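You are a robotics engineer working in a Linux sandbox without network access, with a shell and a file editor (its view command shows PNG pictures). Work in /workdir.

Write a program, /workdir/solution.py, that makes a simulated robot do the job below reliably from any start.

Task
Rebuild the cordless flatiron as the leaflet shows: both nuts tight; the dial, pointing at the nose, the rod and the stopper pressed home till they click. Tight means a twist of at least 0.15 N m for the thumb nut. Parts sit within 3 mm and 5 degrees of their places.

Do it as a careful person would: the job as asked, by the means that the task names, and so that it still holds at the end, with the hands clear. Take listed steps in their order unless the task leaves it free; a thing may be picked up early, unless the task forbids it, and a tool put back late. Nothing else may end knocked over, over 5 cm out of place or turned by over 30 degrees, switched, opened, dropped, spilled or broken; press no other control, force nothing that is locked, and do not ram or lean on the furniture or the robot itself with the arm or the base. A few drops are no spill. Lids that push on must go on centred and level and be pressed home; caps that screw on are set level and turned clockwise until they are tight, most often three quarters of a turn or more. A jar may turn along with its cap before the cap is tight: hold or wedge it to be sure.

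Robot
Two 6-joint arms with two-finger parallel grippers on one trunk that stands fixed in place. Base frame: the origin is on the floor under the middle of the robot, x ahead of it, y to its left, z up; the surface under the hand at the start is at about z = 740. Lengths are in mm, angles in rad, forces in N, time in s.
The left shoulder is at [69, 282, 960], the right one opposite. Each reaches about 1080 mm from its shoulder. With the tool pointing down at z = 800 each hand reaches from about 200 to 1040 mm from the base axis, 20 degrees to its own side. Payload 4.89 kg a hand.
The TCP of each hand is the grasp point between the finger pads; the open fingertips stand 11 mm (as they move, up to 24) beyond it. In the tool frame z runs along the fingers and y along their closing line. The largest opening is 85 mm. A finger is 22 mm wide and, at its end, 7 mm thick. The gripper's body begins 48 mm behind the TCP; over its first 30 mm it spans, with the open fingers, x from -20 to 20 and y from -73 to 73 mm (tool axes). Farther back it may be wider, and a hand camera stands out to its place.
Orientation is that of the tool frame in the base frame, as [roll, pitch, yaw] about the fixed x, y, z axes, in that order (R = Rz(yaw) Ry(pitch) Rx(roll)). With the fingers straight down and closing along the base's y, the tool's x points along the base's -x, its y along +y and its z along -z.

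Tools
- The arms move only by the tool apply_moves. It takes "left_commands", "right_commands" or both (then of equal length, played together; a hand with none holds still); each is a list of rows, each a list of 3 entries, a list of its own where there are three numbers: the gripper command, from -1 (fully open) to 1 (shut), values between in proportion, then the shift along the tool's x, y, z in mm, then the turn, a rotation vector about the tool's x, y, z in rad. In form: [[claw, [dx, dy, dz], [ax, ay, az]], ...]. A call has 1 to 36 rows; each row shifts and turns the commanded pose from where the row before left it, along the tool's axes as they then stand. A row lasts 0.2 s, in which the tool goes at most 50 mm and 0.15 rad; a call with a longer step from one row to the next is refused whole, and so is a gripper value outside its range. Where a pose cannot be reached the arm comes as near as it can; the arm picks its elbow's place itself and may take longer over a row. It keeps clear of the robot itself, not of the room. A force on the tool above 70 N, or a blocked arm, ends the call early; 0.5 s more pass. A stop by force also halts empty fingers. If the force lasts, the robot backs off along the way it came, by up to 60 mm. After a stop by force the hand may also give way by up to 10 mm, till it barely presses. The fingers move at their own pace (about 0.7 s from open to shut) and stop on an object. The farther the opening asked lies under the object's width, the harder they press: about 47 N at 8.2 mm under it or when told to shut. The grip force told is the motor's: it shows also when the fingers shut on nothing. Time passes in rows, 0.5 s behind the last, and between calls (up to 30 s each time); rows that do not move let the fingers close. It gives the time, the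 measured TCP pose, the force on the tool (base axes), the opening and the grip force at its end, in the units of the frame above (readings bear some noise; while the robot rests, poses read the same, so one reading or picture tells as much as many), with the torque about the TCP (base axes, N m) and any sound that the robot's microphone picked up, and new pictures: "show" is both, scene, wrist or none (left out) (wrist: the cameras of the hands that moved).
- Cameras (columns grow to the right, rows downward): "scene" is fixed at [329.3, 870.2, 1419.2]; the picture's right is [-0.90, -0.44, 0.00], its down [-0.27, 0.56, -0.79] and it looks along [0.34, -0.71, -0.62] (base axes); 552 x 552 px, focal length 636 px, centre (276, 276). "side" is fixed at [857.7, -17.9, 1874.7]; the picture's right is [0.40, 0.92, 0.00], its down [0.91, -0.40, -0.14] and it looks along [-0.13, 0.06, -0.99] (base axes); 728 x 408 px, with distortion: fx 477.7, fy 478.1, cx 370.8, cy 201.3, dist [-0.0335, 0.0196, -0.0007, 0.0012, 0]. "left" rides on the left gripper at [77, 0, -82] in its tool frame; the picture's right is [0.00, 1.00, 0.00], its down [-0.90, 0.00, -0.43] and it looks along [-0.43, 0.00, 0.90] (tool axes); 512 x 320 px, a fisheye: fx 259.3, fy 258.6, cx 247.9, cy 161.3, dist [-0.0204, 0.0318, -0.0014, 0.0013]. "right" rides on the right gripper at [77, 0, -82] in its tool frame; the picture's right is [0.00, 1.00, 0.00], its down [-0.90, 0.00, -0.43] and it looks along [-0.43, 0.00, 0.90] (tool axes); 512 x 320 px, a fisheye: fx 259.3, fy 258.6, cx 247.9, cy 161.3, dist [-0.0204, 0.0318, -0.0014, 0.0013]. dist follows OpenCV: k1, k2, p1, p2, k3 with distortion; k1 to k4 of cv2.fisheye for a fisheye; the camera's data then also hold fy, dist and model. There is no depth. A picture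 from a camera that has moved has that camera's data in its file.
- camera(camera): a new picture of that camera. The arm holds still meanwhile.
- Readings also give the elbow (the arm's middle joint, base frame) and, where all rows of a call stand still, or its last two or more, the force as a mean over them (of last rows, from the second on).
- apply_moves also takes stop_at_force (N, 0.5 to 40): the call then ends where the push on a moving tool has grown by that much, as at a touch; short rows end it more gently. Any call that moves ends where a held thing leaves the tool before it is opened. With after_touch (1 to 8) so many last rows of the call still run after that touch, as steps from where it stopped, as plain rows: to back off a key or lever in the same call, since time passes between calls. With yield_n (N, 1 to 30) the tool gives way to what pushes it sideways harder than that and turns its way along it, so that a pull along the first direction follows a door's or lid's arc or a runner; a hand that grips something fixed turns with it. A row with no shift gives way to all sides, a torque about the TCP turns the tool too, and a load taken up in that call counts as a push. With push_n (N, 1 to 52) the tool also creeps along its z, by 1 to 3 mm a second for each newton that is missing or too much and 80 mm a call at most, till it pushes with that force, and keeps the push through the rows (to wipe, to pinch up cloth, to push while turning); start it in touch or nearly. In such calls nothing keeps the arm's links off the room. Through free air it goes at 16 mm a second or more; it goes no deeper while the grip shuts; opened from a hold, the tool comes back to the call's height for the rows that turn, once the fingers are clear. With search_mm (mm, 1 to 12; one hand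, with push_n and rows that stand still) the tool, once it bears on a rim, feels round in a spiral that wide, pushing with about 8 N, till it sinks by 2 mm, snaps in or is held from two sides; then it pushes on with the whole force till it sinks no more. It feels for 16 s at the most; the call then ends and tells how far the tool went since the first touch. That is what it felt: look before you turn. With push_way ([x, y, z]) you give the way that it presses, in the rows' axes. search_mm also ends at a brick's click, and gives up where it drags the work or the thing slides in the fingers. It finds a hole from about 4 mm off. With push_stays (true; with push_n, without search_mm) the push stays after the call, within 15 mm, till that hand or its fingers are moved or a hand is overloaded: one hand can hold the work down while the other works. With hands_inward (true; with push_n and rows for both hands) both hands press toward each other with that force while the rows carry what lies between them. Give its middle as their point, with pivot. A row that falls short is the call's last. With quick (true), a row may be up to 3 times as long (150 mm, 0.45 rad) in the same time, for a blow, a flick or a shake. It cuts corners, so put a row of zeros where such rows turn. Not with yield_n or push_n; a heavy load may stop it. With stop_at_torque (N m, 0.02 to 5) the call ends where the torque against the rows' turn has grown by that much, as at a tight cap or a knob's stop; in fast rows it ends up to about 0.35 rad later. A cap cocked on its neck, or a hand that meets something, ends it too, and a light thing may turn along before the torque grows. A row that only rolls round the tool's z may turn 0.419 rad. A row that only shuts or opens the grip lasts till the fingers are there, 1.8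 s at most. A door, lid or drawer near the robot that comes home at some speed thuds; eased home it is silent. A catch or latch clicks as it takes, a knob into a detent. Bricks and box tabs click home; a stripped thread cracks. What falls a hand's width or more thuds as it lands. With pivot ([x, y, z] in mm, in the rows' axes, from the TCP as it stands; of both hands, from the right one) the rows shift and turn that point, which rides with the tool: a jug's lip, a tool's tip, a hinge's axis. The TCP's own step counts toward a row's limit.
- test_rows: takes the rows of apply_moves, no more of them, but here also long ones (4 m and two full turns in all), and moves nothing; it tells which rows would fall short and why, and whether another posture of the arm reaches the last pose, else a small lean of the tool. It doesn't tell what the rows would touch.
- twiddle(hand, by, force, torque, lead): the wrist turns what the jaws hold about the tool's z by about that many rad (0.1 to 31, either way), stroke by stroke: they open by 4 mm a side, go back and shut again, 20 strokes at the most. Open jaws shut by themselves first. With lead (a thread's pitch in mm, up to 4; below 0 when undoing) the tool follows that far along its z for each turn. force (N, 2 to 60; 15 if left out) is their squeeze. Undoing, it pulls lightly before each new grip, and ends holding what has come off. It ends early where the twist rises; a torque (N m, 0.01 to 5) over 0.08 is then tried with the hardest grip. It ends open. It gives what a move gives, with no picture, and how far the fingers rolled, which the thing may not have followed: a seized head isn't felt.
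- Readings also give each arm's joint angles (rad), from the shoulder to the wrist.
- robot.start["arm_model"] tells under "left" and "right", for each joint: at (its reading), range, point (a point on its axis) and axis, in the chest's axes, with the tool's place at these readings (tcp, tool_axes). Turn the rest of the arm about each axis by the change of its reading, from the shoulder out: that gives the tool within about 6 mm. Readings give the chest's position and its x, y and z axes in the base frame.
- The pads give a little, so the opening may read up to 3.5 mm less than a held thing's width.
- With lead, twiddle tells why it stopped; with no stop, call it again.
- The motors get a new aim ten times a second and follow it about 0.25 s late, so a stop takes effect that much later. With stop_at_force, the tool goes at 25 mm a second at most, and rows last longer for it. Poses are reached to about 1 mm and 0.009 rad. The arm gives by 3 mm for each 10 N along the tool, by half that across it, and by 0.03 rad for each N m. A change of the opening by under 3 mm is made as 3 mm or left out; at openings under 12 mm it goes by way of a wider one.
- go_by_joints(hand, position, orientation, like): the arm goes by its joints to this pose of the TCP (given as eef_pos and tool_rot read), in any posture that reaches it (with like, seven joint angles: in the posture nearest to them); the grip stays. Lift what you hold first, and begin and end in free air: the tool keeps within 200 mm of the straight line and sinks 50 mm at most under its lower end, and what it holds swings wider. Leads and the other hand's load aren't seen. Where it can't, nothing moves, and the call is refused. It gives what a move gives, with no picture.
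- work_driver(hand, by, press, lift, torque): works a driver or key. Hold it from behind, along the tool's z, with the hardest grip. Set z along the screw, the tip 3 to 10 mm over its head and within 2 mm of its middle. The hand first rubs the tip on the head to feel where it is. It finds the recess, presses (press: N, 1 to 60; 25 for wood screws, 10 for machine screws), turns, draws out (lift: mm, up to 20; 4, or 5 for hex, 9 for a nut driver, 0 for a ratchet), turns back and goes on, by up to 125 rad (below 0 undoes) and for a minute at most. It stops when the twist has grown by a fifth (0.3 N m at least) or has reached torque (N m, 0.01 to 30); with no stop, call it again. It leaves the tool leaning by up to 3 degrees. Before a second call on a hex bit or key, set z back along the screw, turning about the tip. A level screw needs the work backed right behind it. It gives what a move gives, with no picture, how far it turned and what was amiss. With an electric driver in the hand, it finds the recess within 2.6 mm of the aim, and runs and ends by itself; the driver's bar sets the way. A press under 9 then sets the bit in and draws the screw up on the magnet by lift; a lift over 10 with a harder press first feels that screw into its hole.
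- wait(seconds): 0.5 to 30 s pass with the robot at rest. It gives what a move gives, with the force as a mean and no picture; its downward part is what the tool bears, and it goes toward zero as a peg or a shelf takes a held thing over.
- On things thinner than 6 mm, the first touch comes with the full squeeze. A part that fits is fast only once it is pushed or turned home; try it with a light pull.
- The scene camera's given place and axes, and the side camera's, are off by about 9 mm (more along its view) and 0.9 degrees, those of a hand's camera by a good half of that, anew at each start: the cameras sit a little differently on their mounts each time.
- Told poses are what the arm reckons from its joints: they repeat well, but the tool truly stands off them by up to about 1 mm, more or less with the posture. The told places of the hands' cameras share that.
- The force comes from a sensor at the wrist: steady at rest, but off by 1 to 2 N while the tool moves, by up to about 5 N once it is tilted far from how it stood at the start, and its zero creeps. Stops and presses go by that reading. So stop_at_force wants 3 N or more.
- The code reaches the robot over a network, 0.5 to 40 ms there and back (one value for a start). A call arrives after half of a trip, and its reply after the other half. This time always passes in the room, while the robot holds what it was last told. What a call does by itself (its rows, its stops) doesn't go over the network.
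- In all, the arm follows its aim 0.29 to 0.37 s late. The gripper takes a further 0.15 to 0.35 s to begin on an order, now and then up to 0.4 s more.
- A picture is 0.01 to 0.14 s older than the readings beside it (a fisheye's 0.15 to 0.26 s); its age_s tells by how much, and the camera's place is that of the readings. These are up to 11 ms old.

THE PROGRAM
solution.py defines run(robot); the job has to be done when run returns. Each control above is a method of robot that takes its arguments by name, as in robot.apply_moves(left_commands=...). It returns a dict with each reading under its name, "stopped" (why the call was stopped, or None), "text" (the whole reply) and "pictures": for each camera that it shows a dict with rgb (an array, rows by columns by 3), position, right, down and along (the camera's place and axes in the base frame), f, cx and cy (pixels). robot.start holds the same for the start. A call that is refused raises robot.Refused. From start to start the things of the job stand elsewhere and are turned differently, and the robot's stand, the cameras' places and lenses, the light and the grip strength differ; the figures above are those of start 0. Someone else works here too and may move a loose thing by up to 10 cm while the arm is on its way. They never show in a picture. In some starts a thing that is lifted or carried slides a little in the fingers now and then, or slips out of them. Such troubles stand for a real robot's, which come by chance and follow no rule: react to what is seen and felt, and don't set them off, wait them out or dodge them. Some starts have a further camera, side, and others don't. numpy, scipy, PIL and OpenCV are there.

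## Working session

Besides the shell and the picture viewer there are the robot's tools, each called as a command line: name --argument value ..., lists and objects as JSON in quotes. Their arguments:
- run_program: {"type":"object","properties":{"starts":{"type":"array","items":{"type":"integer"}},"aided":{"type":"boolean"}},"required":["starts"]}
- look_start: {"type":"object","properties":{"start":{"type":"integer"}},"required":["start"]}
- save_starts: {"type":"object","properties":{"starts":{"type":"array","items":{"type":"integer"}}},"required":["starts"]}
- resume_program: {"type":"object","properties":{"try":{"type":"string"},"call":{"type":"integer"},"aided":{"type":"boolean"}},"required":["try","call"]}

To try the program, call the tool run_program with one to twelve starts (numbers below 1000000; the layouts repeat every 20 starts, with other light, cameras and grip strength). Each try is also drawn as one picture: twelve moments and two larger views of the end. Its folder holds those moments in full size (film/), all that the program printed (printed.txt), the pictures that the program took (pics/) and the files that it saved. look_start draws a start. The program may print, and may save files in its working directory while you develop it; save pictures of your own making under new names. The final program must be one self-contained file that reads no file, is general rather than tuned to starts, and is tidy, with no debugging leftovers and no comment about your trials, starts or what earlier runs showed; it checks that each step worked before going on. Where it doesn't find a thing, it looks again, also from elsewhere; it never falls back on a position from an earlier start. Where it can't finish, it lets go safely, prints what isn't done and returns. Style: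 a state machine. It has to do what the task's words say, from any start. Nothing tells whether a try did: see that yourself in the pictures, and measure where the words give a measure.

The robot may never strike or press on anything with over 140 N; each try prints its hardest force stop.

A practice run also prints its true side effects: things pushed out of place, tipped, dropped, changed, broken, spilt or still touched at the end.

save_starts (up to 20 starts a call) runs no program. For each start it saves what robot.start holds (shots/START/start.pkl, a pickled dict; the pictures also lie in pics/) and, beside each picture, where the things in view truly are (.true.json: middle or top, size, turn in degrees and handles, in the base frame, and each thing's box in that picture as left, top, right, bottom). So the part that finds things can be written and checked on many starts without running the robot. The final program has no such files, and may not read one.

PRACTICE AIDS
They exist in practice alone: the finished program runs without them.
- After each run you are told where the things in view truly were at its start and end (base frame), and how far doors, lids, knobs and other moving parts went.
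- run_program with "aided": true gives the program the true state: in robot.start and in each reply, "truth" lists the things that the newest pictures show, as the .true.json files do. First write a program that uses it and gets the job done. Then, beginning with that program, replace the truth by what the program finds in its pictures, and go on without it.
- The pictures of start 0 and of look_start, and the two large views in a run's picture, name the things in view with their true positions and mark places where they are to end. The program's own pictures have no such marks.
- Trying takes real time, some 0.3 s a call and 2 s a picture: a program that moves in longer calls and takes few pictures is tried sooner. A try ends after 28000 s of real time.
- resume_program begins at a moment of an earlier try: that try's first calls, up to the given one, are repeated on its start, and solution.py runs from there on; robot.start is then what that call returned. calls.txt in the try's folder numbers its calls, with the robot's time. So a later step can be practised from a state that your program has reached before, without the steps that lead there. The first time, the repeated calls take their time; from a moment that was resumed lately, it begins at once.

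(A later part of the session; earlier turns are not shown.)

```bash
ls /workdir/runs
```

```text
002_start7
003_start12
004_start17
004_start6
005_start0
005_start1
005_start10
005_start14
005_start16
005_start18
005_start2
005_start3
005_start4
005_start5
005_start8
005_start9
```

```bash
cd /workdir; ls; ls dev dev/src runs; wc -l dev/src/*; cat dev/build.sh
```

```text
dev
m.png
m_scene0.png
m_scene1.png
pics
runs
shots
solution.py
start0
summ.py
dev:
build.sh
c1.py
c2.py
c3.py
c4.py
cal_left.pkl
cal_right.pkl
e1.py
e2.py
e3.py
fake.py
g1.py
lib0.py
mont.py
mont2.py
off.py
sol.py
src
t1.py
views.pkl
viz.py

dev/src:
10_geometry.py
20_models.py
30_vision.py
40_arm.py
50_room.py

runs:
002_start7
003_start12
004_start17
004_start6
005_start0
005_start1
005_start10
005_start14
005_start16
005_start18
005_start2
005_start3
005_start4
005_start5
005_start8
005_start9
  213 dev/src/10_geometry.py
   94 dev/src/20_models.py
  277 dev/src/30_vision.py
  163 dev/src/40_arm.py
   78 dev/src/50_room.py
  825 total
#!/bin/sh
cd /workdir/dev && cat src/[0-9]*.py > sol.py && cat sol.py $1 > ../solution.py
```

```bash
cd /workdir/dev; cat src/10_geometry.py src/20_models.py
```

```text
"""Rebuilds the cordless flatiron in the order of the leaflet.

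The hand cameras find every part by fitting a model of its edges to their
pictures.  A state machine then takes each part through finding, gripping,
mounting and checking, and goes back a step whenever a check fails.

Lengths are in mm, angles in rad, poses are 4 x 4 matrices in the base frame.
"""
import itertools
from dataclasses import dataclass
from functools import cached_property, lru_cache

import cv2
import numpy as np
from scipy.spatial import ConvexHull
from scipy.spatial.transform import Rotation

# --------------------------------------------------------------------------
# Geometry
# --------------------------------------------------------------------------

DEG = np.pi / 180
X, Y, Z = np.eye(3)


def frame(xyz=(0, 0, 0), turn=(0, 0, 0)):
    """A pose from a position and a rotation vector or matrix."""
    turn = np.asarray(turn, float)
    pose = np.eye(4)
    pose[:3, :3] = turn if turn.ndim == 2 else cv2.Rodrigues(turn)[0]
    pose[:3, 3] = xyz
    return pose


def inverse(pose):
    return frame(-pose[:3, 3] @ pose[:3, :3], pose[:3, :3].T)


def moved(pose, points):
    return np.asarray(points, float) @ pose[:3, :3].T + pose[:3, 3]


def shifted(pose, by):
    return frame(by) @ pose


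def turned(pose, turn, about):
    """The pose turned by a rotation vector about a point, both in base axes."""
    return frame(about, turn) @ frame(-np.asarray(about, float)) @ pose


def turn_of(pose):
    return Rotation.from_matrix(pose[:3, :3]).as_rotvec()


def yaw_of(pose):
    return np.arctan2(pose[1, 0], pose[0, 0])


def length(vector):
    return np.linalg.norm(vector, axis=-1)


def unit(vector):
    vector = np.asarray(vector, float)
    return vector / (length(vector)[..., None] + 1e-12)


def wrapped(angle, period=2 * np.pi):
    return (angle + period / 2) % period - period / 2


def swing(start, end):
    """The rotation vector that takes one direction to another by the shortest way."""
    axis = np.cross(start, end)
    return unit(axis) * np.arctan2(length(axis), np.dot(start, end))


def gap(first, second):
    """Distance and angle between two poses."""
    return length(first[:3, 3] - second[:3, 3]), length(turn_of(inverse(first) @ second))


class Shape:
    """A rigid body: convex solids, each given by its corners, and outlines printed on them."""

    def __init__(self, solids, marks=(), spacing=2.0):
        self.solids = [np.asarray(solid, float) for solid in solids]
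        self.marks = [np.asarray(mark, float) for mark in marks]
        self.spacing = spacing
        self.hulls = [ConvexHull(solid) for solid in self.solids]
        planes = [np.unique(hull.equations.round(4), axis=0) for hull in self.hulls]
        self.planes = np.concatenate(planes).astype(np.float32)
        self.first_plane = np.cumsum([0] + [len(p) for p in planes[:-1]])
        self.corners = np.concatenate(self.solids)
        self.low, self.high = self.corners.min(0), self.corners.max(0)
        self.centre = (self.low + self.high) / 2
        self.radius = length(self.corners - self.centre).max()

    def _segments(self):
        """Ends, the normals on both sides and whether it is a mark, for every edge."""
        for hull in self.hulls:
            for face, neighbours in enumerate(hull.neighbors):
                for skipped, other in enumerate(neighbours):
                    left, right = hull.equations[[face, other], :3]
                    if other > face and left @ right < 0.9999:
                        start, end = hull.points[np.delete(hull.simplices[face], skipped)]
                        yield start, end, left, right, False
        for mark in self.marks:
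            normal = unit(np.cross(mark[1] - mark[0], mark[2] - mark[1]))
            for start, end in zip(mark, np.roll(mark, -1, axis=0)):
                yield start, end, normal, normal, True

    @cached_property
    def edges(self):
        """Short pieces of edge: middles, extents, both normals, and which are marks."""
        pieces = []
        for start, end, left, right, is_mark in self._segments():
            count = max(1, round(length(end - start) / self.spacing))
            step = (end - start) / count
            pieces += [(start + (i + 0.5) * step, step, left, right, is_mark) for i in range(count)]
        return [np.array(column) for column in zip(*pieces)]

    @cached_property
    def skin(self):
        """Sparse points on the body, to test for clearance."""
        points = np.concatenate([self.corners, self.edges[0]])
        cells = np.round(points / max(3.0, self.spacing))
        return points[np.unique(cells, axis=0, return_index=True)[1]]

    def _heights(self, points):
        return self.planes[:, :3] @ np.asarray(points, np.float32).T + self.planes[:, 3:]

    def distance(self, points):
        """A lower bound of each point's distance from the body; below zero inside it."""
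        return np.maximum.reduceat(self._heights(points), self.first_plane).min(0)

    def hides(self, points, eye, margin):
        """Which points the body, grown by the margin, hides from the eye."""
        near, far = self._heights(points) - margin, self._heights([eye]) - margin
        crossing = near / (near - far + 1e-9)
        enters = np.where(near > 0, np.where(far > 0, 2.0, crossing), 0.0)
        leaves = np.where((far > 0) & (near <= 0), crossing, 1.0)
        return (np.maximum.reduceat(enters, self.first_plane)
                < np.minimum.reduceat(leaves, self.first_plane)).any(0)


@dataclass(eq=False)
class Thing:
    """A body at a pose, and how well the pictures bear that out (0 to 1)."""
    shape: Shape
    pose: np.ndarray
    score: float = 0.0

    @property
    def centre(self):
        return moved(self.pose, self.shape.centre)

    @property
    def corners(self):
        return moved(self.pose, self.shape.corners)

    def distance(self, points, within=60.0):
        """Each point's distance from the thing, capped at `within`."""
        local = moved(inverse(self.pose), points)
        outside = length(np.maximum(0, np.maximum(self.shape.low - local, local - self.shape.high)))
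        near = outside < within
        result = np.full(len(local), float(within))
        if near.any():
            inner = self.shape.distance(local[near])
            result[near] = np.minimum(within, np.where(outside[near] > 0, np.maximum(inner, outside[near]), inner))
        return result

    def hides(self, points, eye, margin):
        back = inverse(self.pose)
        points, eye = moved(back, points), moved(back, eye)
        near = length(np.cross(unit(points - eye), self.shape.centre - eye)) < self.shape.radius + margin
        hidden = np.zeros(len(points), bool)
        if near.any():
            hidden[near] = self.shape.hides(points[near], eye, margin)
        return hidden


def box(xs, ys, zs):
    return np.array(list(itertools.product(xs, ys, zs)), float)


def circle(radius, z, x=0.0, y=0.0, sides=16):
    angles = np.arange(sides) * 2 * np.pi / sides
    radius *= 2 / (1 + np.cos(np.pi / sides))
    return np.stack([x + radius * np.cos(angles), y + radius * np.sin(angles), np.full(sides, z)], 1)


def lathe(profile, x=0.0, y=0.0, sides=24):
    """An upright round solid from (radius, z) pairs."""
    return np.concatenate([circle(radius, z, x, y, sides) for radius, z in profile])


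def mirrored(*layers):
    """A solid that is symmetric in y, from layers (z, [(x, half width), ...])."""
    return np.array([(x, side * y, z) for z, outline in layers for x, y in outline for side in (1, -1)])


def rounded(start, end, half_width, radius):
    """Half the outline of a rectangle with round corners."""
    arc = [(radius * (1 - np.cos(a)), half_width - radius * (1 - np.sin(a))) for a in np.linspace(0, np.pi / 2, 4)]
    return [(start + dx, y) for dx, y in arc] + [(end - dx, y) for dx, y in arc]


def rectangle(xs, ys, z):
    return box(xs, ys, [z])[[0, 2, 3, 1]]


# --------------------------------------------------------------------------
# Shapes.  A part's z is up as it sits in the iron, with 0 at its underside;
# its x runs from the nose to the heel, with 0 at the (front) hole.
# --------------------------------------------------------------------------

NOZZLE_X, SPINDLE_X, REAR_X, FILLER_X = 28.0, 87.0, 147.0, -32.0
STUD_TOP, NOZZLE_TOP, SPINDLE_TOP = 110.0, 46.0, 40.0
SOLE_TOP = 8.0

SOLE_OUTLINE = [(-72, 0.8), (-52, 13.2), (-32, 24.3), (-12, 34.0), (8, 42.0), (28, 48.0), (48, 51.8),
                (68, 53.7), (88, 54.0), (108, 53.4), (128, 51.7), (148, 49.2), (168, 46.0)]
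SOLEPLATE = Shape(
    [mirrored((0, [(x, y - 0.5) for x, y in SOLE_OUTLINE]), (SOLE_TOP, SOLE_OUTLINE)),
     lathe([(3, SOLE_TOP), (3, STUD_TOP - 2), (1.5, STUD_TOP)], 0, sides=12),
     lathe([(3, SOLE_TOP), (3, STUD_TOP - 2), (1.5, STUD_TOP)], REAR_X, sides=12),
     lathe([(4, SOLE_TOP), (4, NOZZLE_TOP - 2), (2.5, NOZZLE_TOP)], NOZZLE_X, sides=12),
     lathe([(3, SOLE_TOP), (3, SPINDLE_TOP - 2), (1.5, SPINDLE_TOP)], SPINDLE_X, sides=12)],
    spacing=4)

SKIRT_OUTLINE = [(-71, 0.8), (-52, 12.2), (-32, 23.2), (-12, 33.0), (8, 41.0), (28, 47.0), (48, 50.8),
                 (68, 52.7), (88, 53.0), (108, 52.4), (128, 50.7), (148, 48.2), (167, 45.0)]
SKIRT = Shape(
    [mirrored((0, SKIRT_OUTLINE), (11, [(max(x, -66), max(y - 3, 0.5)) for x, y in SKIRT_OUTLINE])),
     mirrored(*[(z, [(-50, 10), (-32, 19), (-17, 25.5), (-8, 27), (165.5, 27)]) for z in (11, 20)]),
     lathe([(2.5, 20), (2.5, 25.5), (1.2, 27)], REAR_X, 16, 8),
     lathe([(2.5, 20), (2.5, 25.5), (1.2, 27)], REAR_X, -16, 8)],
    [circle(3.3, 20), circle(4.3, 20, NOZZLE_X), circle(4.0, 20, SPINDLE_X), circle(3.3, 20, REAR_X)],
    spacing=4)

TANK = Shape(
    [mirrored((0, [(-49, 9), (-15, 25), (-5, 26), (44, 26)]), (28, [(-47, 8), (-15, 24), (-5, 25), (44, 25)])),
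     mirrored((28, [(-17, 23), (43, 23)]), (53, [(-15.5, 21), (42, 21)]), (55, [(-15, 19), (41, 19)]))],
    [circle(3.3, 55), circle(5.3, 55, NOZZLE_X), circle(5.8, 28, FILLER_X)],
    spacing=3)

HEEL = Shape(
    [mirrored((0, rounded(-17, 17, 26, 8)), (52, rounded(-15.5, 15.5, 24, 8)), (55, rounded(-14.5, 14.5, 23, 7)))],
    [circle(3.3, 55)], spacing=3)

HANDLE = Shape(
    [mirrored((0, rounded(-15, 162, 14, 9)), (3, rounded(-16, 163, 15, 10)),
              (13, rounded(-16, 163, 15, 10)), (16, rounded(-14, 161, 13, 8)))],
    [circle(3.3, 16), circle(5.5, 16, NOZZLE_X), circle(3.3, 16, REAR_X), rectangle((50.5, 126.5), (-9, 9), 16)],
    spacing=3)

GASKET = Shape([lathe([(11, 0), (11, 9.5)])], [circle(4.3, 9.5), circle(4.3, 0)[::-1]])
DIAL = Shape([lathe([(20.7, 0), (19.7, 12.5)], sides=32)], [[(-19, 0, 12.7), (0, -7.5, 12.7), (0, 7.5, 12.7)]])
NUT = Shape([lathe([(11.8, 0), (11.8, 14), (10.3, 16)])])
ROD = Shape([lathe([(3.5, 0), (4.9, 2), (4.9, 38)]), lathe([(9, 38), (9, 58), (7.5, 60)])])
STOPPER = Shape([lathe([(4.2, 0), (5.5, 1.5), (5.5, 8)]), lathe([(9, 8), (8.6, 21), (7, 23)])], spacing=1.5)

TRAY_FLOOR = 6.0
TRAY_WALLS = [box((-125, 125), (-155, 155), (0, TRAY_FLOOR)),
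              box((-125, -119), (-155, 155), (0, 11)), box((119, 125), (-155, 155), (0, 11)),
              box((-125, 125), (-155, -149), (0, 11)), box((-125, 125), (149, 155), (0, 11))]
HOUSING_TRAY = Shape(TRAY_WALLS, spacing=8)
FITTINGS_TRAY = Shape(
    TRAY_WALLS + [box((44, 76), (-116, -84), (TRAY_FLOOR, 18)), box((45, 75), (-45, -15), (TRAY_FLOOR, 26))],
    [circle(6.2, 18, 60, -100), circle(5.5, 26, 60, -30)], spacing=8)

LEAFLET = Shape(
    [mirrored((0, [(0, 210), (193, 210)]), (265, [(141, 210)]))],
    [moved(frame(turn=-62 * DEG * Y), rectangle((0, 300), (-210, 210), 0))], spacing=12)


def fingertip(width):
    """How far the fingertips stand beyond the TCP at this opening."""
    return np.sqrt(57.5 ** 2 - (width / 2 - 5.5) ** 2) - 33


@lru_cache(maxsize=None)
def gripper_shape(width):
    """The hand in its tool frame, for an opening in whole mm."""
    tip, inner = fingertip(width), width / 2
    solids = [box((-20, 20), (-42, 42), (-100, -48)),
              lathe([(30, -92), (39, -110), (39, -200)], sides=12),
              box((-58, -32), (-18, 18), (-150, -78)),
              [(x, y, z) for x, z in ((83, -79), (62, -88), (104, -114), (83, -125)) for y in (-14, 14)],
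              [(x, y, z) for x, z in ((72, -103), (72, -113), (38, -116), (38, -126)) for y in (-5, 5)]]
    for side in (1, -1):
        solids += [box((-11, 11), (side * inner, side * (inner + 7)), (tip - 39, tip)),
                   box((-8, 8), (side * inner, side * (inner + 13.5)), (tip - 39, tip - 7)),
                   np.concatenate([box((-14, 14), (side * (inner + 2), side * (inner + 15)), [tip - 39]),
                                   box((-14, 14), [side * (inner + 30)], [tip - 48]),
                                   box((-19.5, 19.5), (side * 12, side * 72), [-84])])]
    return Shape(solids, spacing=5)


@lru_cache(maxsize=None)
def finger_shape(width):
    """The part of the hand that its own camera sees."""
    return Shape(gripper_shape(width).solids[:1] + gripper_shape(width).solids[5:])
```

```bash
cd /workdir/dev; cat src/30_vision.py
```

```text
# --------------------------------------------------------------------------
# Pictures, and fitting shapes to them
# --------------------------------------------------------------------------

CAMERA_MOUNT = frame((77, 0, -82), (-0.3487, -0.3487, 1.5420))
EDGE_CHANNELS = np.array([[0.30, 0.50, 0.20], [0.8, -0.8, 0.0], [0.3, 0.3, -0.6]], np.float32)
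WOOD_HUE = np.array([0.19, -0.36])


class Camera:
    """What is learnt about a hand camera: its pose on the hand and its colour cast."""

    def __init__(self):
        self.mount = CAMERA_MOUNT
        self.cast = np.zeros(2)

    def balance(self, views):
        """Takes the colour cast from the table's wood."""
        hues = np.concatenate([view.raw_hue[::4, ::4].reshape(-1, 2) for view in views])
        wood = (np.abs(hues - WOOD_HUE) < (0.22, 0.28)).all(1)
        if wood.mean() > 0.05:
            self.cast = np.median(hues[wood], axis=0) - WOOD_HUE


class View:
    """A hand camera's picture with the pose and opening of the hand that took it."""

    def __init__(self, picture, camera, tool, width):
        self.rgb = np.asarray(picture["rgb"])
        self.focal = np.array([picture["f"], picture.get("fy", picture["f"])])
        self.middle = np.array([picture["cx"], picture["cy"]])
        self.lens = np.r_[np.asarray(picture["dist"])[::-1], 1.0]
        self.size = np.array(self.rgb.shape[1::-1])
        self.camera, self.tool = camera, tool
        self.fingers = Thing(finger_shape(round(width)), tool)
        self._orientations = {}

    @property
    def pose(self):
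        return self.tool @ self.camera.mount

    @property
    def eye(self):
        return self.pose[:3, 3]

    def project(self, points):
        pose = self.pose
        local = (points - pose[:3, 3]) @ pose[:3, :3]
        radial = length(local[..., :2]) + 1e-9
        angle = np.arctan2(radial, local[..., 2])
        bent = angle * np.polyval(self.lens, np.minimum(angle, 1.3) ** 2)
        return local[..., :2] * (bent / radial)[..., None] * self.focal + self.middle

    def ground(self, pixels, z):
        """Where the rays through these pixels come down to the height z."""
        flat = (np.asarray(pixels, float) - self.middle) / self.focal
        bent = angle = length(flat)
        for _ in range(4):
            angle = bent / np.polyval(self.lens, angle ** 2)
        local = np.concatenate([unit(flat) * np.sin(angle)[..., None], np.cos(angle)[..., None]], -1)
        rays = local @ self.pose[:3, :3].T
        return self.eye + rays * ((z - self.eye[2]) / np.minimum(rays[..., 2], -0.05))[..., None]

    def scale(self, point):
        """Pixels per mm at that point."""
        return self.focal[0] / length(point - self.eye)

    def inside(self, pixels, border=4):
        return (((pixels > border) & (pixels < self.size - 1 - border)).all(-1)
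                & (length((pixels - self.middle) / self.focal) < 1.0))

    def shows(self, points, others=()):
        """Which points lie in the picture with nothing in front of them."""
        seen = self.inside(self.project(points))
        for thing, margin in [(self.fingers, 2.0)] + [(other, 0.0) for other in others]:
            seen[seen] = ~thing.hides(points[seen], self.eye, margin)
        return seen

    @cached_property
    def smooth(self):
        return cv2.GaussianBlur(self.rgb.astype(np.float32), (0, 0), 1.0)

    @cached_property
    def raw_hue(self):
        """The logarithms of red and blue over green."""
        logs = np.log(self.smooth + 6)
        return logs[..., [0, 2]] - logs[..., 1:2]

    @property
    def hue(self):
        return self.raw_hue - self.camera.cast.astype(np.float32)

    def slopes(self, blur):
        """The colour gradient along columns and along rows."""
        image = cv2.GaussianBlur(self.rgb.astype(np.float32) @ EDGE_CHANNELS.T, (0, 0), blur)
        return [cv2.Scharr(image, cv2.CV_32F, dx, 1 - dx, scale=1 / 32) for dx in (1, 0)]

    @cached_property
    def fine_slopes(self):
        return self.slopes(0.6)

    @cached_property
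    def grain(self):
        """The gradient that noise alone makes."""
        return max(0.5, float(np.median(length(self.fine_slopes[0][::3, ::3]))))

    def orientations(self, blur):
        """Edge directions as doubled angles; long where an edge is distinct."""
        if blur not in self._orientations:
            gx, gy = self.slopes(blur)
            xx, yy, xy = (gx * gx).sum(2), (gy * gy).sum(2), (gx * gy).sum(2)
            floor = (2.0 * self.grain / blur) ** 2 + 0.5 * cv2.GaussianBlur(xx + yy, (0, 0), 2 * blur)
            self._orientations[blur] = np.stack([xx - yy, 2 * xy], -1) / (xx + yy + floor)[..., None]
        return self._orientations[blur]


def sample(image, pixels, kind=cv2.INTER_LINEAR):
    return cv2.remap(image, np.asarray(pixels, np.float32), None, kind)


def outline(view, thing):
    """The edges that face the camera: points, pixels, normals, pixel lengths, and which must show."""
    points, steps, left, right, is_mark = thing.shape.edges
    eye = moved(inverse(thing.pose), view.eye)
    sight = unit(eye - points)
    facing_left, facing_right = (sight * left).sum(1), (sight * right).sum(1)
    sure = (facing_left * facing_right < 0) | (is_mark & (facing_left > 0.15))
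    crease = (np.minimum(facing_left, facing_right) > 0.2) & ((left * right).sum(1) < 0.5)
    keep = np.flatnonzero(sure | crease)
    if len(thing.shape.solids) > 1:
        keep = keep[~thing.shape.hides(points[keep] + 1.5 * sight[keep], eye, -0.02)]
    points = moved(thing.pose, points[keep])
    pixels = view.project(points)
    along = (view.project(points + 0.1 * steps[keep] @ thing.pose[:3, :3].T) - pixels) * 10
    return points, pixels, unit(along[:, ::-1] * (1, -1)), length(along), sure[keep]


class Matches:
    """The picture's edges that lie within `reach` pixels of a thing's outline."""

    def __init__(self, view, thing, others, reach):
        points, pixels, normals, sizes, sure = outline(view, thing)
        seen = view.shows(points + 1.5 * unit(view.eye - points), others)
        self.view = view
        self.expected = np.minimum(sizes, 3.0)[sure].sum()
        self.points, self.sure, self.weights = points[seen], sure[seen], np.minimum(sizes[seen], 3.0)
        pixels, normals = pixels[seen], normals[seen]
        self.slopes = np.stack([((view.project(self.points + 0.1 * axis) - pixels) * normals).sum(1) * 10
                                for axis in (X, Y, Z)], 1)
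        self.offsets = self.strengths = np.zeros((0, 3))
        if seen.any():
            self._scan(pixels, normals, reach)

    def _scan(self, pixels, normals, reach):
        """Keeps the three strongest edges along each normal."""
        steps = np.arange(-reach - 0.5, reach + 0.6, 0.5)
        grid = pixels[:, None] + steps[:, None] * normals[:, None]
        gx, gy = (sample(slope, grid, cv2.INTER_CUBIC) for slope in self.view.fine_slopes)
        nx, ny = normals[:, None, :1], normals[:, None, 1:]
        across, along = length(gx * nx + gy * ny), length(gy * nx - gx * ny)
        before, here, after = across[:, :-2], across[:, 1:-1], across[:, 2:]
        peaks = np.where((here > before) & (here >= after), np.maximum(here - along[:, 1:-1], 0), 0)
        places = steps[1:-1] + np.clip(0.25 * (after - before) / (2 * here - before - after + 1e-6), -0.3, 0.3)
        best = np.argsort(-peaks, axis=1)[:, :3]
        self.offsets, self.strengths = np.take_along_axis(places, best, 1), np.take_along_axis(peaks, best, 1)

    def rows(self, about):
        """Pixels of offset per shift and turn of the thing, in the axes of the pose `about`."""
        turning = np.cross(self.points - about[:3, 3], self.slopes)
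        return np.hstack([self.slopes @ about[:3, :3], turning @ about[:3, :3]])

    def choose(self, expected, spread):
        """The likeliest edge for each piece: its offset and how far to trust it (0 to 1)."""
        nearness = np.exp(-0.5 * ((self.offsets - expected[:, None]) / spread) ** 2)
        pick = np.arange(len(nearness)), np.argmax(nearness * self.strengths, axis=1)
        strength = self.strengths[pick]
        floor = 2.0 * self.view.grain + 0.15 * self.strengths[:, 0]
        return self.offsets[pick], nearness[pick] * strength ** 2 / (strength ** 2 + floor ** 2)


def solve(matches, rows, prior_offset, prior_spread, reach):
    """Robust least squares for a step that brings outlines onto the pictures' edges."""
    stiffness = 1 / np.asarray(prior_spread, float) ** 2
    step = np.zeros(len(stiffness))
    for spread in np.geomspace(max(0.6 * reach, 0.8), max(0.2 * reach, 0.7), 5):
        normal, right_side = np.diag(stiffness), -stiffness * prior_offset
        for match, row in zip(matches, rows):
            offsets, trust = match.choose(row @ step, spread)
            weighted = row.T * (trust * match.weights * np.where(match.sure, 1.0, 0.4))
            normal += weighted @ row
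            right_side += weighted @ offsets
        step = np.linalg.solve(normal, right_side)
    return step


def support(thing, views, others=()):
    """The share of the thing's outline that the pictures show as edges."""
    found = seen = whole = 0.0
    for view in views:
        match = Matches(view, thing, others, 2.0)
        trust = match.choose(np.zeros(len(match.points)), 0.8)[1]
        found += (trust * match.weights)[match.sure].sum()
        seen += match.weights[match.sure].sum()
        whole = max(whole, match.expected if len(match.points) else 0.0)
    return found / max(seen, 0.3 * whole, 10.0)


FLAT = (30, 30, 0.02, 1e-4, 1e-4, 0.5)
LEVEL = (30, 30, 5, 1e-4, 1e-4, 0.5)
FREE = (10, 10, 10, 0.3, 0.3, 0.3)


def fit(thing, views, freedom, others=(), reaches=(5, 3, 2), axes=np.eye(3)):
    """The thing moved onto its edges; `freedom` tells how far it may shift and turn in these axes."""
    fitted = Thing(thing.shape, thing.pose)
    total = np.zeros(6)
    for reach in reaches:
        about = frame(fitted.centre, axes)
        matches = [Matches(view, fitted, others, reach) for view in views]
        step = solve(matches, [match.rows(about) for match in matches], total, freedom, reach)
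        fitted.pose = about @ frame(step[:3], step[3:]) @ inverse(about) @ fitted.pose
        total += step
    fitted.score = support(fitted, views, others)
    return fitted


def scan(view, shape, poses, radius, keep=3):
    """Slides each pose over the table by up to `radius`; returns those that meet most edges."""
    centre = moved(poses[0], shape.centre)
    scale = view.scale(centre)
    blur = 1.0 if shape.radius * scale < 45 else 2.0 if shape.radius * scale < 110 else 3.0
    steps = np.arange(-round(radius * scale / blur), round(radius * scale / blur) + 1) * blur / scale
    shifts = box(steps, steps, [0])
    shifts = shifts[length(shifts) <= radius + 1]
    results = []
    for pose in poses:
        points, pixels, normals, sizes, sure = outline(view, Thing(shape, pose))
        used = np.flatnonzero(sure)[::1 + sure.sum() // 120]
        points, pixels, (nx, ny), weights = points[used], pixels[used], normals[used].T, np.sqrt(sizes[used])
        motion = np.stack([view.project(points + axis) - pixels for axis in (X, Y)], 1)
        seen = sample(view.orientations(blur), pixels[:, None] + shifts[:, :2] @ motion)
        wanted = np.stack([nx * nx - ny * ny, 2 * nx * ny], 1) * (weights / weights.sum())[:, None]
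        scores = np.einsum("psk,pk->s", seen, wanted.astype(np.float32))
        results.append(Thing(shape, shifted(pose, shifts[scores.argmax()]), scores.max()))
    best = []
    for result in sorted(results, key=lambda thing: -thing.score):
        if len(best) < keep and all(gap(result.pose, other.pose)[1] > 0.4 for other in best):
            best.append(result)
    return best


def calibrate(camera, views, things):
    """Finds the camera's true pose on the hand from views of things that lie flat.

    Moves the things to where they then appear and returns by how much they all rose.
    """
    spreads = np.r_[[5] * 3, [0.012] * 3, 3, [30, 30, 0.3] * len(things)]
    total = np.zeros(len(spreads))
    stages = [(count, 7) for count in range(2, len(views) + 1)] + [(len(views), reach) for reach in (4, 2.5, 2)]
    for count, reach in stages:
        matches, rows = [], []
        for view, (index, thing) in itertools.product(views[:count], enumerate(things)):
            match = Matches(view, thing, [other for other in things if other is not thing], reach)
            row = np.zeros((len(match.points), len(spreads)))
            own = match.rows(frame(thing.centre))
            row[:, :6], row[:, 6] = -match.rows(view.pose), own[:, 2]
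            row[:, 7 + 3 * index:10 + 3 * index] = own[:, [0, 1, 5]]
            matches.append(match)
            rows.append(row)
        step = solve(matches, rows, total, spreads, reach)
        total += step
        camera.mount = camera.mount @ frame(step[:3], step[3:6])
        for thing, (dx, dy, yaw) in zip(things, step[7:].reshape(-1, 3)):
            thing.pose = shifted(turned(thing.pose, yaw * Z, thing.centre), (dx, dy, step[6]))
    return total[6]
```

```bash
cd /workdir/dev; cat src/40_arm.py src/50_room.py; cat g1.py viz.py
```

```text
# --------------------------------------------------------------------------
# The arms
# --------------------------------------------------------------------------

FINGERS_DOWN = np.diag([-1.0, 1.0, -1.0])
ROWS_PER_CALL = 36
ROW_TIME = 0.2
FULL_OPENING = 85.0


class Setback(Exception):
    """A step did not work out; the state machine recovers and tries again."""


def tool_pose(xyz, yaw=0.0, lean=(0, 0, 0)):
    """Fingers down, turned by yaw (at 0 the camera is on the robot's side), then leant."""
    return frame(xyz, lean) @ frame(turn=yaw * Z) @ frame(turn=FINGERS_DOWN)


def attitude(tool):
    """The yaw and the lean that `tool_pose` takes."""
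    lean = swing(-Z, tool[:3, 2])
    return yaw_of(frame(turn=-lean) @ tool @ frame(turn=FINGERS_DOWN)), lean


class Arm:
    """One arm with its hand and camera: its kinematics, and the calls that move it."""

    def __init__(self, robot, side):
        self.robot, self.side = robot, side
        self.outward = 1 if side == "left" else -1
        self.camera = Camera()
        self.reading = robot.start
        self.aim = self.tool
        self.opening = FULL_OPENING
        self.load = None
        self.rest = tool_pose((400, self.outward * 430, 1040))

        model = robot.start["arm_model"][side]
        points, across = np.array(model["point"]), np.array(model["axis"][1])
        self.base = points[0] + robot.start["chest position"]
        self.upper = length(np.cross(points[3] - points[1], across))
        self.fore = length(np.cross(points[4] - points[3], across))
        self.sideways = (points[5] - points[0]) @ across
        self.wrist = length(points[6] - points[5])
        self.hand = length(model["tcp"] - points[6])
        self.ranges = np.array(model["range"])[[1, 3, 4, 6]]

    def _read(self, name):
        return np.array(self.reading[f"{self.side}_{name}"], float)

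    @property
    def tool(self):
        return frame(self._read("eef_pos"), Rotation.from_euler("xyz", self._read("tool_rot")).as_matrix())

    @property
    def width(self):
        return float(self._read("width"))

    @property
    def squeeze(self):
        return float(self._read("finger_force"))

    @property
    def force(self):
        return self._read("force")

    @property
    def torque(self):
        return self._read("wrist_torque")

    def heard(self, sound):
        return sound in self.reading["text"].lower()

    def heading(self, tool):
        offset = (tool[:3, 3] - self.hand * tool[:3, 2] - self.base)[:2]
        return np.arctan2(offset[1], offset[0]) - np.arcsin(np.clip(self.sideways / length(offset), -1, 1))

    def links(self, tool, spare=0.0):
        """Points along the wrist and forearm at this pose, or None if it is out of reach."""
        heading = self.heading(tool)
        ahead, left = frame(turn=heading * Z)[:3, :2].T
        along = tool[:3, 2]
        wrist_axis = unit(np.cross(along, left))
        third = tool[:3, 3] - self.hand * along
        second = third - self.wrist * wrist_axis
        first = second - self.sideways * left
        out, up = (first - self.base) @ ahead, first[2] - self.base[2]
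        span = np.hypot(out, up)
        if not 220 < span < self.upper + self.fore - 8 - 10 * spare or abs(along @ left) > 0.8 - 0.1 * spare:
            return None
        elbow = np.arccos((span ** 2 - self.upper ** 2 - self.fore ** 2) / (2 * self.upper * self.fore))
        shoulder = np.arctan2(out, up) - np.arctan2(self.fore * np.sin(elbow), self.upper + self.fore * np.cos(elbow))
        pitch = shoulder + elbow + np.arctan2(wrist_axis[2], wrist_axis @ ahead)
        roll = np.arctan2(tool[:3, 1] @ wrist_axis, -tool[:3, 0] @ wrist_axis)
        joints, margin = np.array([shoulder, elbow, pitch, roll]), 0.02 + 0.08 * spare
        if (joints < self.ranges[:, 0] + margin).any() or (joints > self.ranges[:, 1] - margin).any():
            return None
        bend = self.base + self.upper * (np.sin(shoulder) * ahead + np.cos(shoulder) * Z)
        return np.array([third + 40 * along, third - 20 * along, (third + second) / 2, second - 20 * wrist_axis,
                         (first + second) / 2, first + 20 * self.outward * left, *np.linspace(first, bend, 6)])

    def line(self, start, end, speed=235.0, turn_rate=0.7):
        """Poses a row apart from start to end, turning the way that the last joint allows."""
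        ends = []
        for pose in (start, end):
            (yaw, lean), heading = attitude(pose), self.heading(pose)
            ends.append(np.r_[pose[:3, 3], heading + wrapped(yaw - heading), lean])
        change = ends[1] - ends[0]
        count = int(max(length(change[:3]) / speed, length(change[3:]) / turn_rate) / ROW_TIME) + 1
        while True:
            poses = [tool_pose(s[:3], s[3], s[4:]) for s in np.linspace(*ends, count + 1)]
            if max(gap(*pair)[1] for pair in itertools.pairwise(poses)) < 0.149:
                return poses[1:]
            count += 1 + count // 10

    def _send(self, steps, **options):
        claw = float(np.clip(1 - 2 * self.opening / FULL_OPENING, -1, 1))
        rows = [[claw, step[:3, 3].tolist(), turn_of(step).tolist()] for step in steps]
        self.reading = self.robot.apply_moves(**{f"{self.side}_commands": rows}, **options)
        return self.reading["stopped"]

    def follow(self, poses, settle=0, **options):
        """Moves through the poses; returns why it stopped short, or None."""
        poses = list(poses) + [poses[-1]] * settle
        for first in range(0, len(poses), ROWS_PER_CALL):
            chunk = [self.aim] + poses[first:first + ROWS_PER_CALL]
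            stopped = self._send([inverse(a) @ b for a, b in itertools.pairwise(chunk)], **options)
            if stopped:
                self.aim = self._nearest_on(chunk) if "row's line" in stopped else self.tool
                return stopped
            self.aim = chunk[-1]
        return None

    def _nearest_on(self, poses):
        """The place on a path where the tool has got to."""
        here, options = self.tool[:3, 3], []
        for start, end in itertools.pairwise(poses):
            step = end[:3, 3] - start[:3, 3]
            options.append(shifted(start, step * np.clip((here - start[:3, 3]) @ step / (step @ step + 1e-9), 0, 1)))
        return min(options, key=lambda pose: length(pose[:3, 3] - here))

    def slide(self, goal, speed=235.0, **options):
        return self.follow(self.line(self.aim, goal, speed), **options)

    def stay(self, rows=1, **options):
        return self._send([np.eye(4)] * rows, **options)

    def trim(self):
        """In free air the reading strays little from the aim: the rest is an error in `aim`."""
        error = inverse(self.aim) @ self.tool
        shift, turn = error[:3, 3], turn_of(error)
        self.aim = self.aim @ frame(shift - 0.8 * np.clip(shift, -1, 1), turn - 0.8 * np.clip(turn, -0.008, 0.008))

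    def set_opening(self, opening):
        self.opening = float(np.clip(opening, 0, FULL_OPENING))
        return self.stay()

    def picture(self):
        shot = self.robot.camera(camera=self.side)["pictures"][self.side]
        return View(shot, self.camera, self.tool, self.width)


# --------------------------------------------------------------------------
# The room as far as it is known, and ways through it
# --------------------------------------------------------------------------

LINK_RADIUS = 52.0


class Room:
    """The table and the things on it."""

    def __init__(self):
        self.table = 740.0
        self.things = {}
        self.right_wall, self.back_wall = -np.inf, np.inf

    def others(self, *names):
        return [thing for name, thing in self.things.items() if name not in names]

    def room_for(self, body, ignore=(), within=30.0):
        """How far a body stays from the things on the table."""
        skin, least = moved(body.pose, body.shape.skin), within
        for thing in self.others(*ignore):
            if length(thing.centre - body.centre) < thing.shape.radius + body.shape.radius + least:
                near = thing.distance(skin, least + 25).min()
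                if near < least + 25:
                    least = min(least, near, body.distance(moved(thing.pose, thing.shape.skin), within).min())
        return least

    def clearance(self, arm, tool, width, load=None, ignore=(), spare=0.0):
        """How far arm, hand and load stay from everything; -inf if the pose is out of reach."""
        links = arm.links(tool, spare)
        if links is None:
            return -np.inf
        hand = Thing(gripper_shape(round(width)), tool)
        gaps = [self._within_walls(links) - LINK_RADIUS, self._within_walls(hand.corners), self.room_for(hand, ignore)]
        gaps += [thing.distance(links, 90).min() - LINK_RADIUS for thing in self.others(*ignore)]
        if load is not None:
            carried = Thing(load.shape, tool @ load.pose)
            gaps += [self._within_walls(carried.corners), self.room_for(carried, ignore)]
        return min(gaps)

    def _within_walls(self, points):
        return min(points[:, 2].min() - self.table, points[:, 1].min() - self.right_wall,
                   self.back_wall - points[:, 0].max())

    def route(self, arm, goal, **pace):
        """The lowest way to the goal that keeps clear of everything: up, across and down."""
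        start, width = arm.aim, max(arm.width, arm.opening)

        def free(pose):
            return self.clearance(arm, pose, width, arm.load)

        def raised(pose, height):
            """As near to that height as the arm gets; if need be, nearer to the shoulder."""
            rise = max(0.0, height - pose[2, 3])
            inward = unit((arm.base - pose[:3, 3]) * (1, 1, 0))
            options = [shifted(pose, rise * (Z + slant * inward)) for slant in (0, 0.3, 0.6)]
            return next((option for option in options if arm.links(option) is not None), options[0])

        wanted = min(18.0, 3 + 0.2 * gap(start, goal)[0] + 20 * gap(start, goal)[1])
        at_start, at_goal = min(free(start) - 1.5, 2.0), min(free(goal) - 1.5, 2.0)
        for height in min(start[2, 3], goal[2, 3]) + np.arange(0, 330, 25):
            top_start, top_goal = raised(start, height), raised(goal, height)
            legs = [(top_start, top_goal, wanted), (start, top_start, at_start), (top_goal, goal, at_goal)]
            if all(free(pose) >= need for a, b, need in legs for pose in arm.line(a, b, 90, 0.6)):
                corners = [start, top_start, top_goal, goal]
                legs = [arm.line(a, b, **pace) for a, b in itertools.pairwise(corners) if not np.allclose(a, b)]
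                return [pose for leg in legs for pose in leg] or [goal]
        raise Setback(f"no clear way for the {arm.side} arm")


def view_pose(target, distance, yaw=0.0, back=0.0, off_axis=0.0):
    """The tool pose whose camera has the target in view; `back` leans the camera toward looking straight down."""
    tool = tool_pose((0, 0, 0), yaw) @ frame(turn=back * Y)
    ahead = distance * np.array([0, np.sin(off_axis), np.cos(off_axis)])
    return shifted(tool, target - moved(tool @ CAMERA_MOUNT, ahead))


import pickle
SH={'soleplate':SOLEPLATE,'steam gasket':GASKET,'iron skirt':SKIRT,'water tank':TANK,'heel block':HEEL,'iron handle':HANDLE,'thermostat dial':DIAL,'thumb nut':NUT,'anti-scale rod':ROD,'filler stopper':STOPPER,'housing tray':HOUSING_TRAY,'fittings tray':FITTINGS_TRAY,'leaflet':LEAFLET}
def true_thing(t):
    sh=SH[t['name']]; yaw=t['yaw']*DEG+(np.pi/2 if t['name']=='leaflet' else 0)
    T=frame(t['centre'],yaw*Z)@frame(-sh.centre)
    if t['tilt']==0: T[2,3]=t['foot_top_z'][0]
    return Thing(sh,T)
def run(robot):
    room=Room(); arms={s:Arm(robot,s) for s in ('left','right')}; P=[]
    def shot(arm,tag):
        r=robot.camera(camera=arm.side); p=r['pictures'][arm.side]; p.update(tag=tag,cam=arm.side,tool=arm.tool,truth=r['truth'],width=arm.width); P.append(p)
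        nuts=[t for t in r['truth'] if t['name']=='thumb nut']
        for t in r['truth']:
            if t['name'] in SH and t['name']!='thumb nut': room.things[t['name']]=true_thing(t)
        if len(nuts)==2:
            for i,t in enumerate(nuts): room.things[f'nut{i}']=true_thing(t)
    def go(arm,pose,settle=2):
        s=arm.follow(room.route(arm,pose),settle); arm.trim()
        g=gap(arm.tool,pose)
        if s or g[0]>2: print('GO',s,g)
    for a in arms.values(): go(a,a.rest); shot(a,'survey')
    for a in arms.values():
        for x,y in ((560,330),(750,330),(750,110),(560,110)):
            go(a,tool_pose((x,a.outward*y,1060))); shot(a,'survey')
        if 'leaflet' not in room.things:
            go(a,tool_pose((620,0,1060),0,-0.5*Y)); shot(a,'x')
        names=['iron skirt','water tank','heel block','soleplate'] if a.side=='left' else ['iron handle','thermostat dial','steam gasket','nut0','nut1','anti-scale rod','filler stopper']
        names=[n for n in names if n in room.things]
        c=np.mean([room.things[n].centre for n in names[:3]],0)
        for yaw,back,d in ((0,-15,260),(80,-10,250),(80,25,220),(0,25,200),(-80,25,220),(-80,-10,250)):
            for dx in range(0,300,30):
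                p=view_pose(c-dx*X,d,yaw*DEG,back*DEG)
                if room.clearance(a,p,85,spare=1)>20: break
            go(a,p); shot(a,'calib')
        for n in names:
            for k in range(2):
                t=room.things[n]; c=t.centre; top=t.corners[:,2].max()
                if 'rod' in n: top=770
                if k==0: p=view_pose(np.r_[c[:2],top],170,0,0,-12*DEG)
                else: p=tool_pose(np.r_[c[:2],top+40],np.random.uniform(-1,1))
                for dx in range(0,300,10):
                    if room.clearance(a,shifted(p,-dx*X),85,spare=1)>15: break
                try: go(a,shifted(p,-dx*X)); shot(a,f'close{k} {n}')
                except Setback as e: print(n,e)
        go(a,a.rest,0)
    pickle.dump(P,open('views.pkl','wb'))
from sol import *
import pickle
from PIL import Image,ImageDraw
np.set_printoptions(precision=2,suppress=True,linewidth=170)
SH={'soleplate':SOLEPLATE,'steam gasket':GASKET,'iron skirt':SKIRT,'water tank':TANK,'heel block':HEEL,'iron handle':HANDLE,'thermostat dial':DIAL,'thumb nut':NUT,'anti-scale rod':ROD,'filler stopper':STOPPER,'housing tray':HOUSING_TRAY,'fittings tray':FITTINGS_TRAY,'leaflet':LEAFLET}
NM={id(v):k for k,v in SH.items()}
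def true_thing(t):
    sh=SH[t['name']]; yaw=t['yaw']*DEG+(np.pi/2 if t['name']=='leaflet' else 0)
    T=frame(t['centre'],yaw*Z)@frame(-sh.centre)
    if t['tilt']==0: T[2,3]=t['foot_top_z'][0]
    return Thing(sh,T)
def overlay(view,things,S=500,pad=12,others=(),full=False,label='',gam=.75):
    uv=np.concatenate([view.project(t.corners) for t in things]) if not full else np.array([[0,0],[512,320.]])
    lo=np.maximum(uv.min(0)-pad,0); hi=np.minimum(uv.max(0)+pad,[512,320]); c=(lo+hi)/2; r=max((hi-lo).max()/2,10); k=S/(2*r)
    M=np.array([[k,0,S/2-k*c[0]],[0,k,S/2-k*c[1]]]); im=cv2.warpAffine(view.rgb,M,(S,S),flags=cv2.INTER_CUBIC)
    im=(255*(im/255.)**gam).astype(np.uint8)
    for t in things:
        pts,px,n,sz,sure=outline(view,t); ok=view.shows(pts+1.5*unit(view.eye-pts),[o for o in list(others)+list(things) if o is not t])
        for p,s in zip(px[ok],sure[ok]):
            q=M@np.r_[p,1]; cv2.circle(im,(int(q[0]*16),int(q[1]*16)),14,(255,0,0) if s else (255,0,255),-1,cv2.LINE_AA,4)
    cv2.putText(im,label,(3,14),0,.45,(0,255,0),1,cv2.LINE_AA)
    return im[int(S*.18):int(S*.82)+1] if full and not label else im
def sheet(ims,n=4,path='/workdir/m.png'):
    h=max(i.shape[0] for i in ims); w=max(i.shape[1] for i in ims); W=np.zeros((h*((len(ims)+n-1)//n),w*n,3),np.uint8)
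    for k,i in enumerate(ims): W[k//n*h:k//n*h+i.shape[0],k%n*w:k%n*w+i.shape[1]]=i
    Image.fromarray(W).save(path)
```

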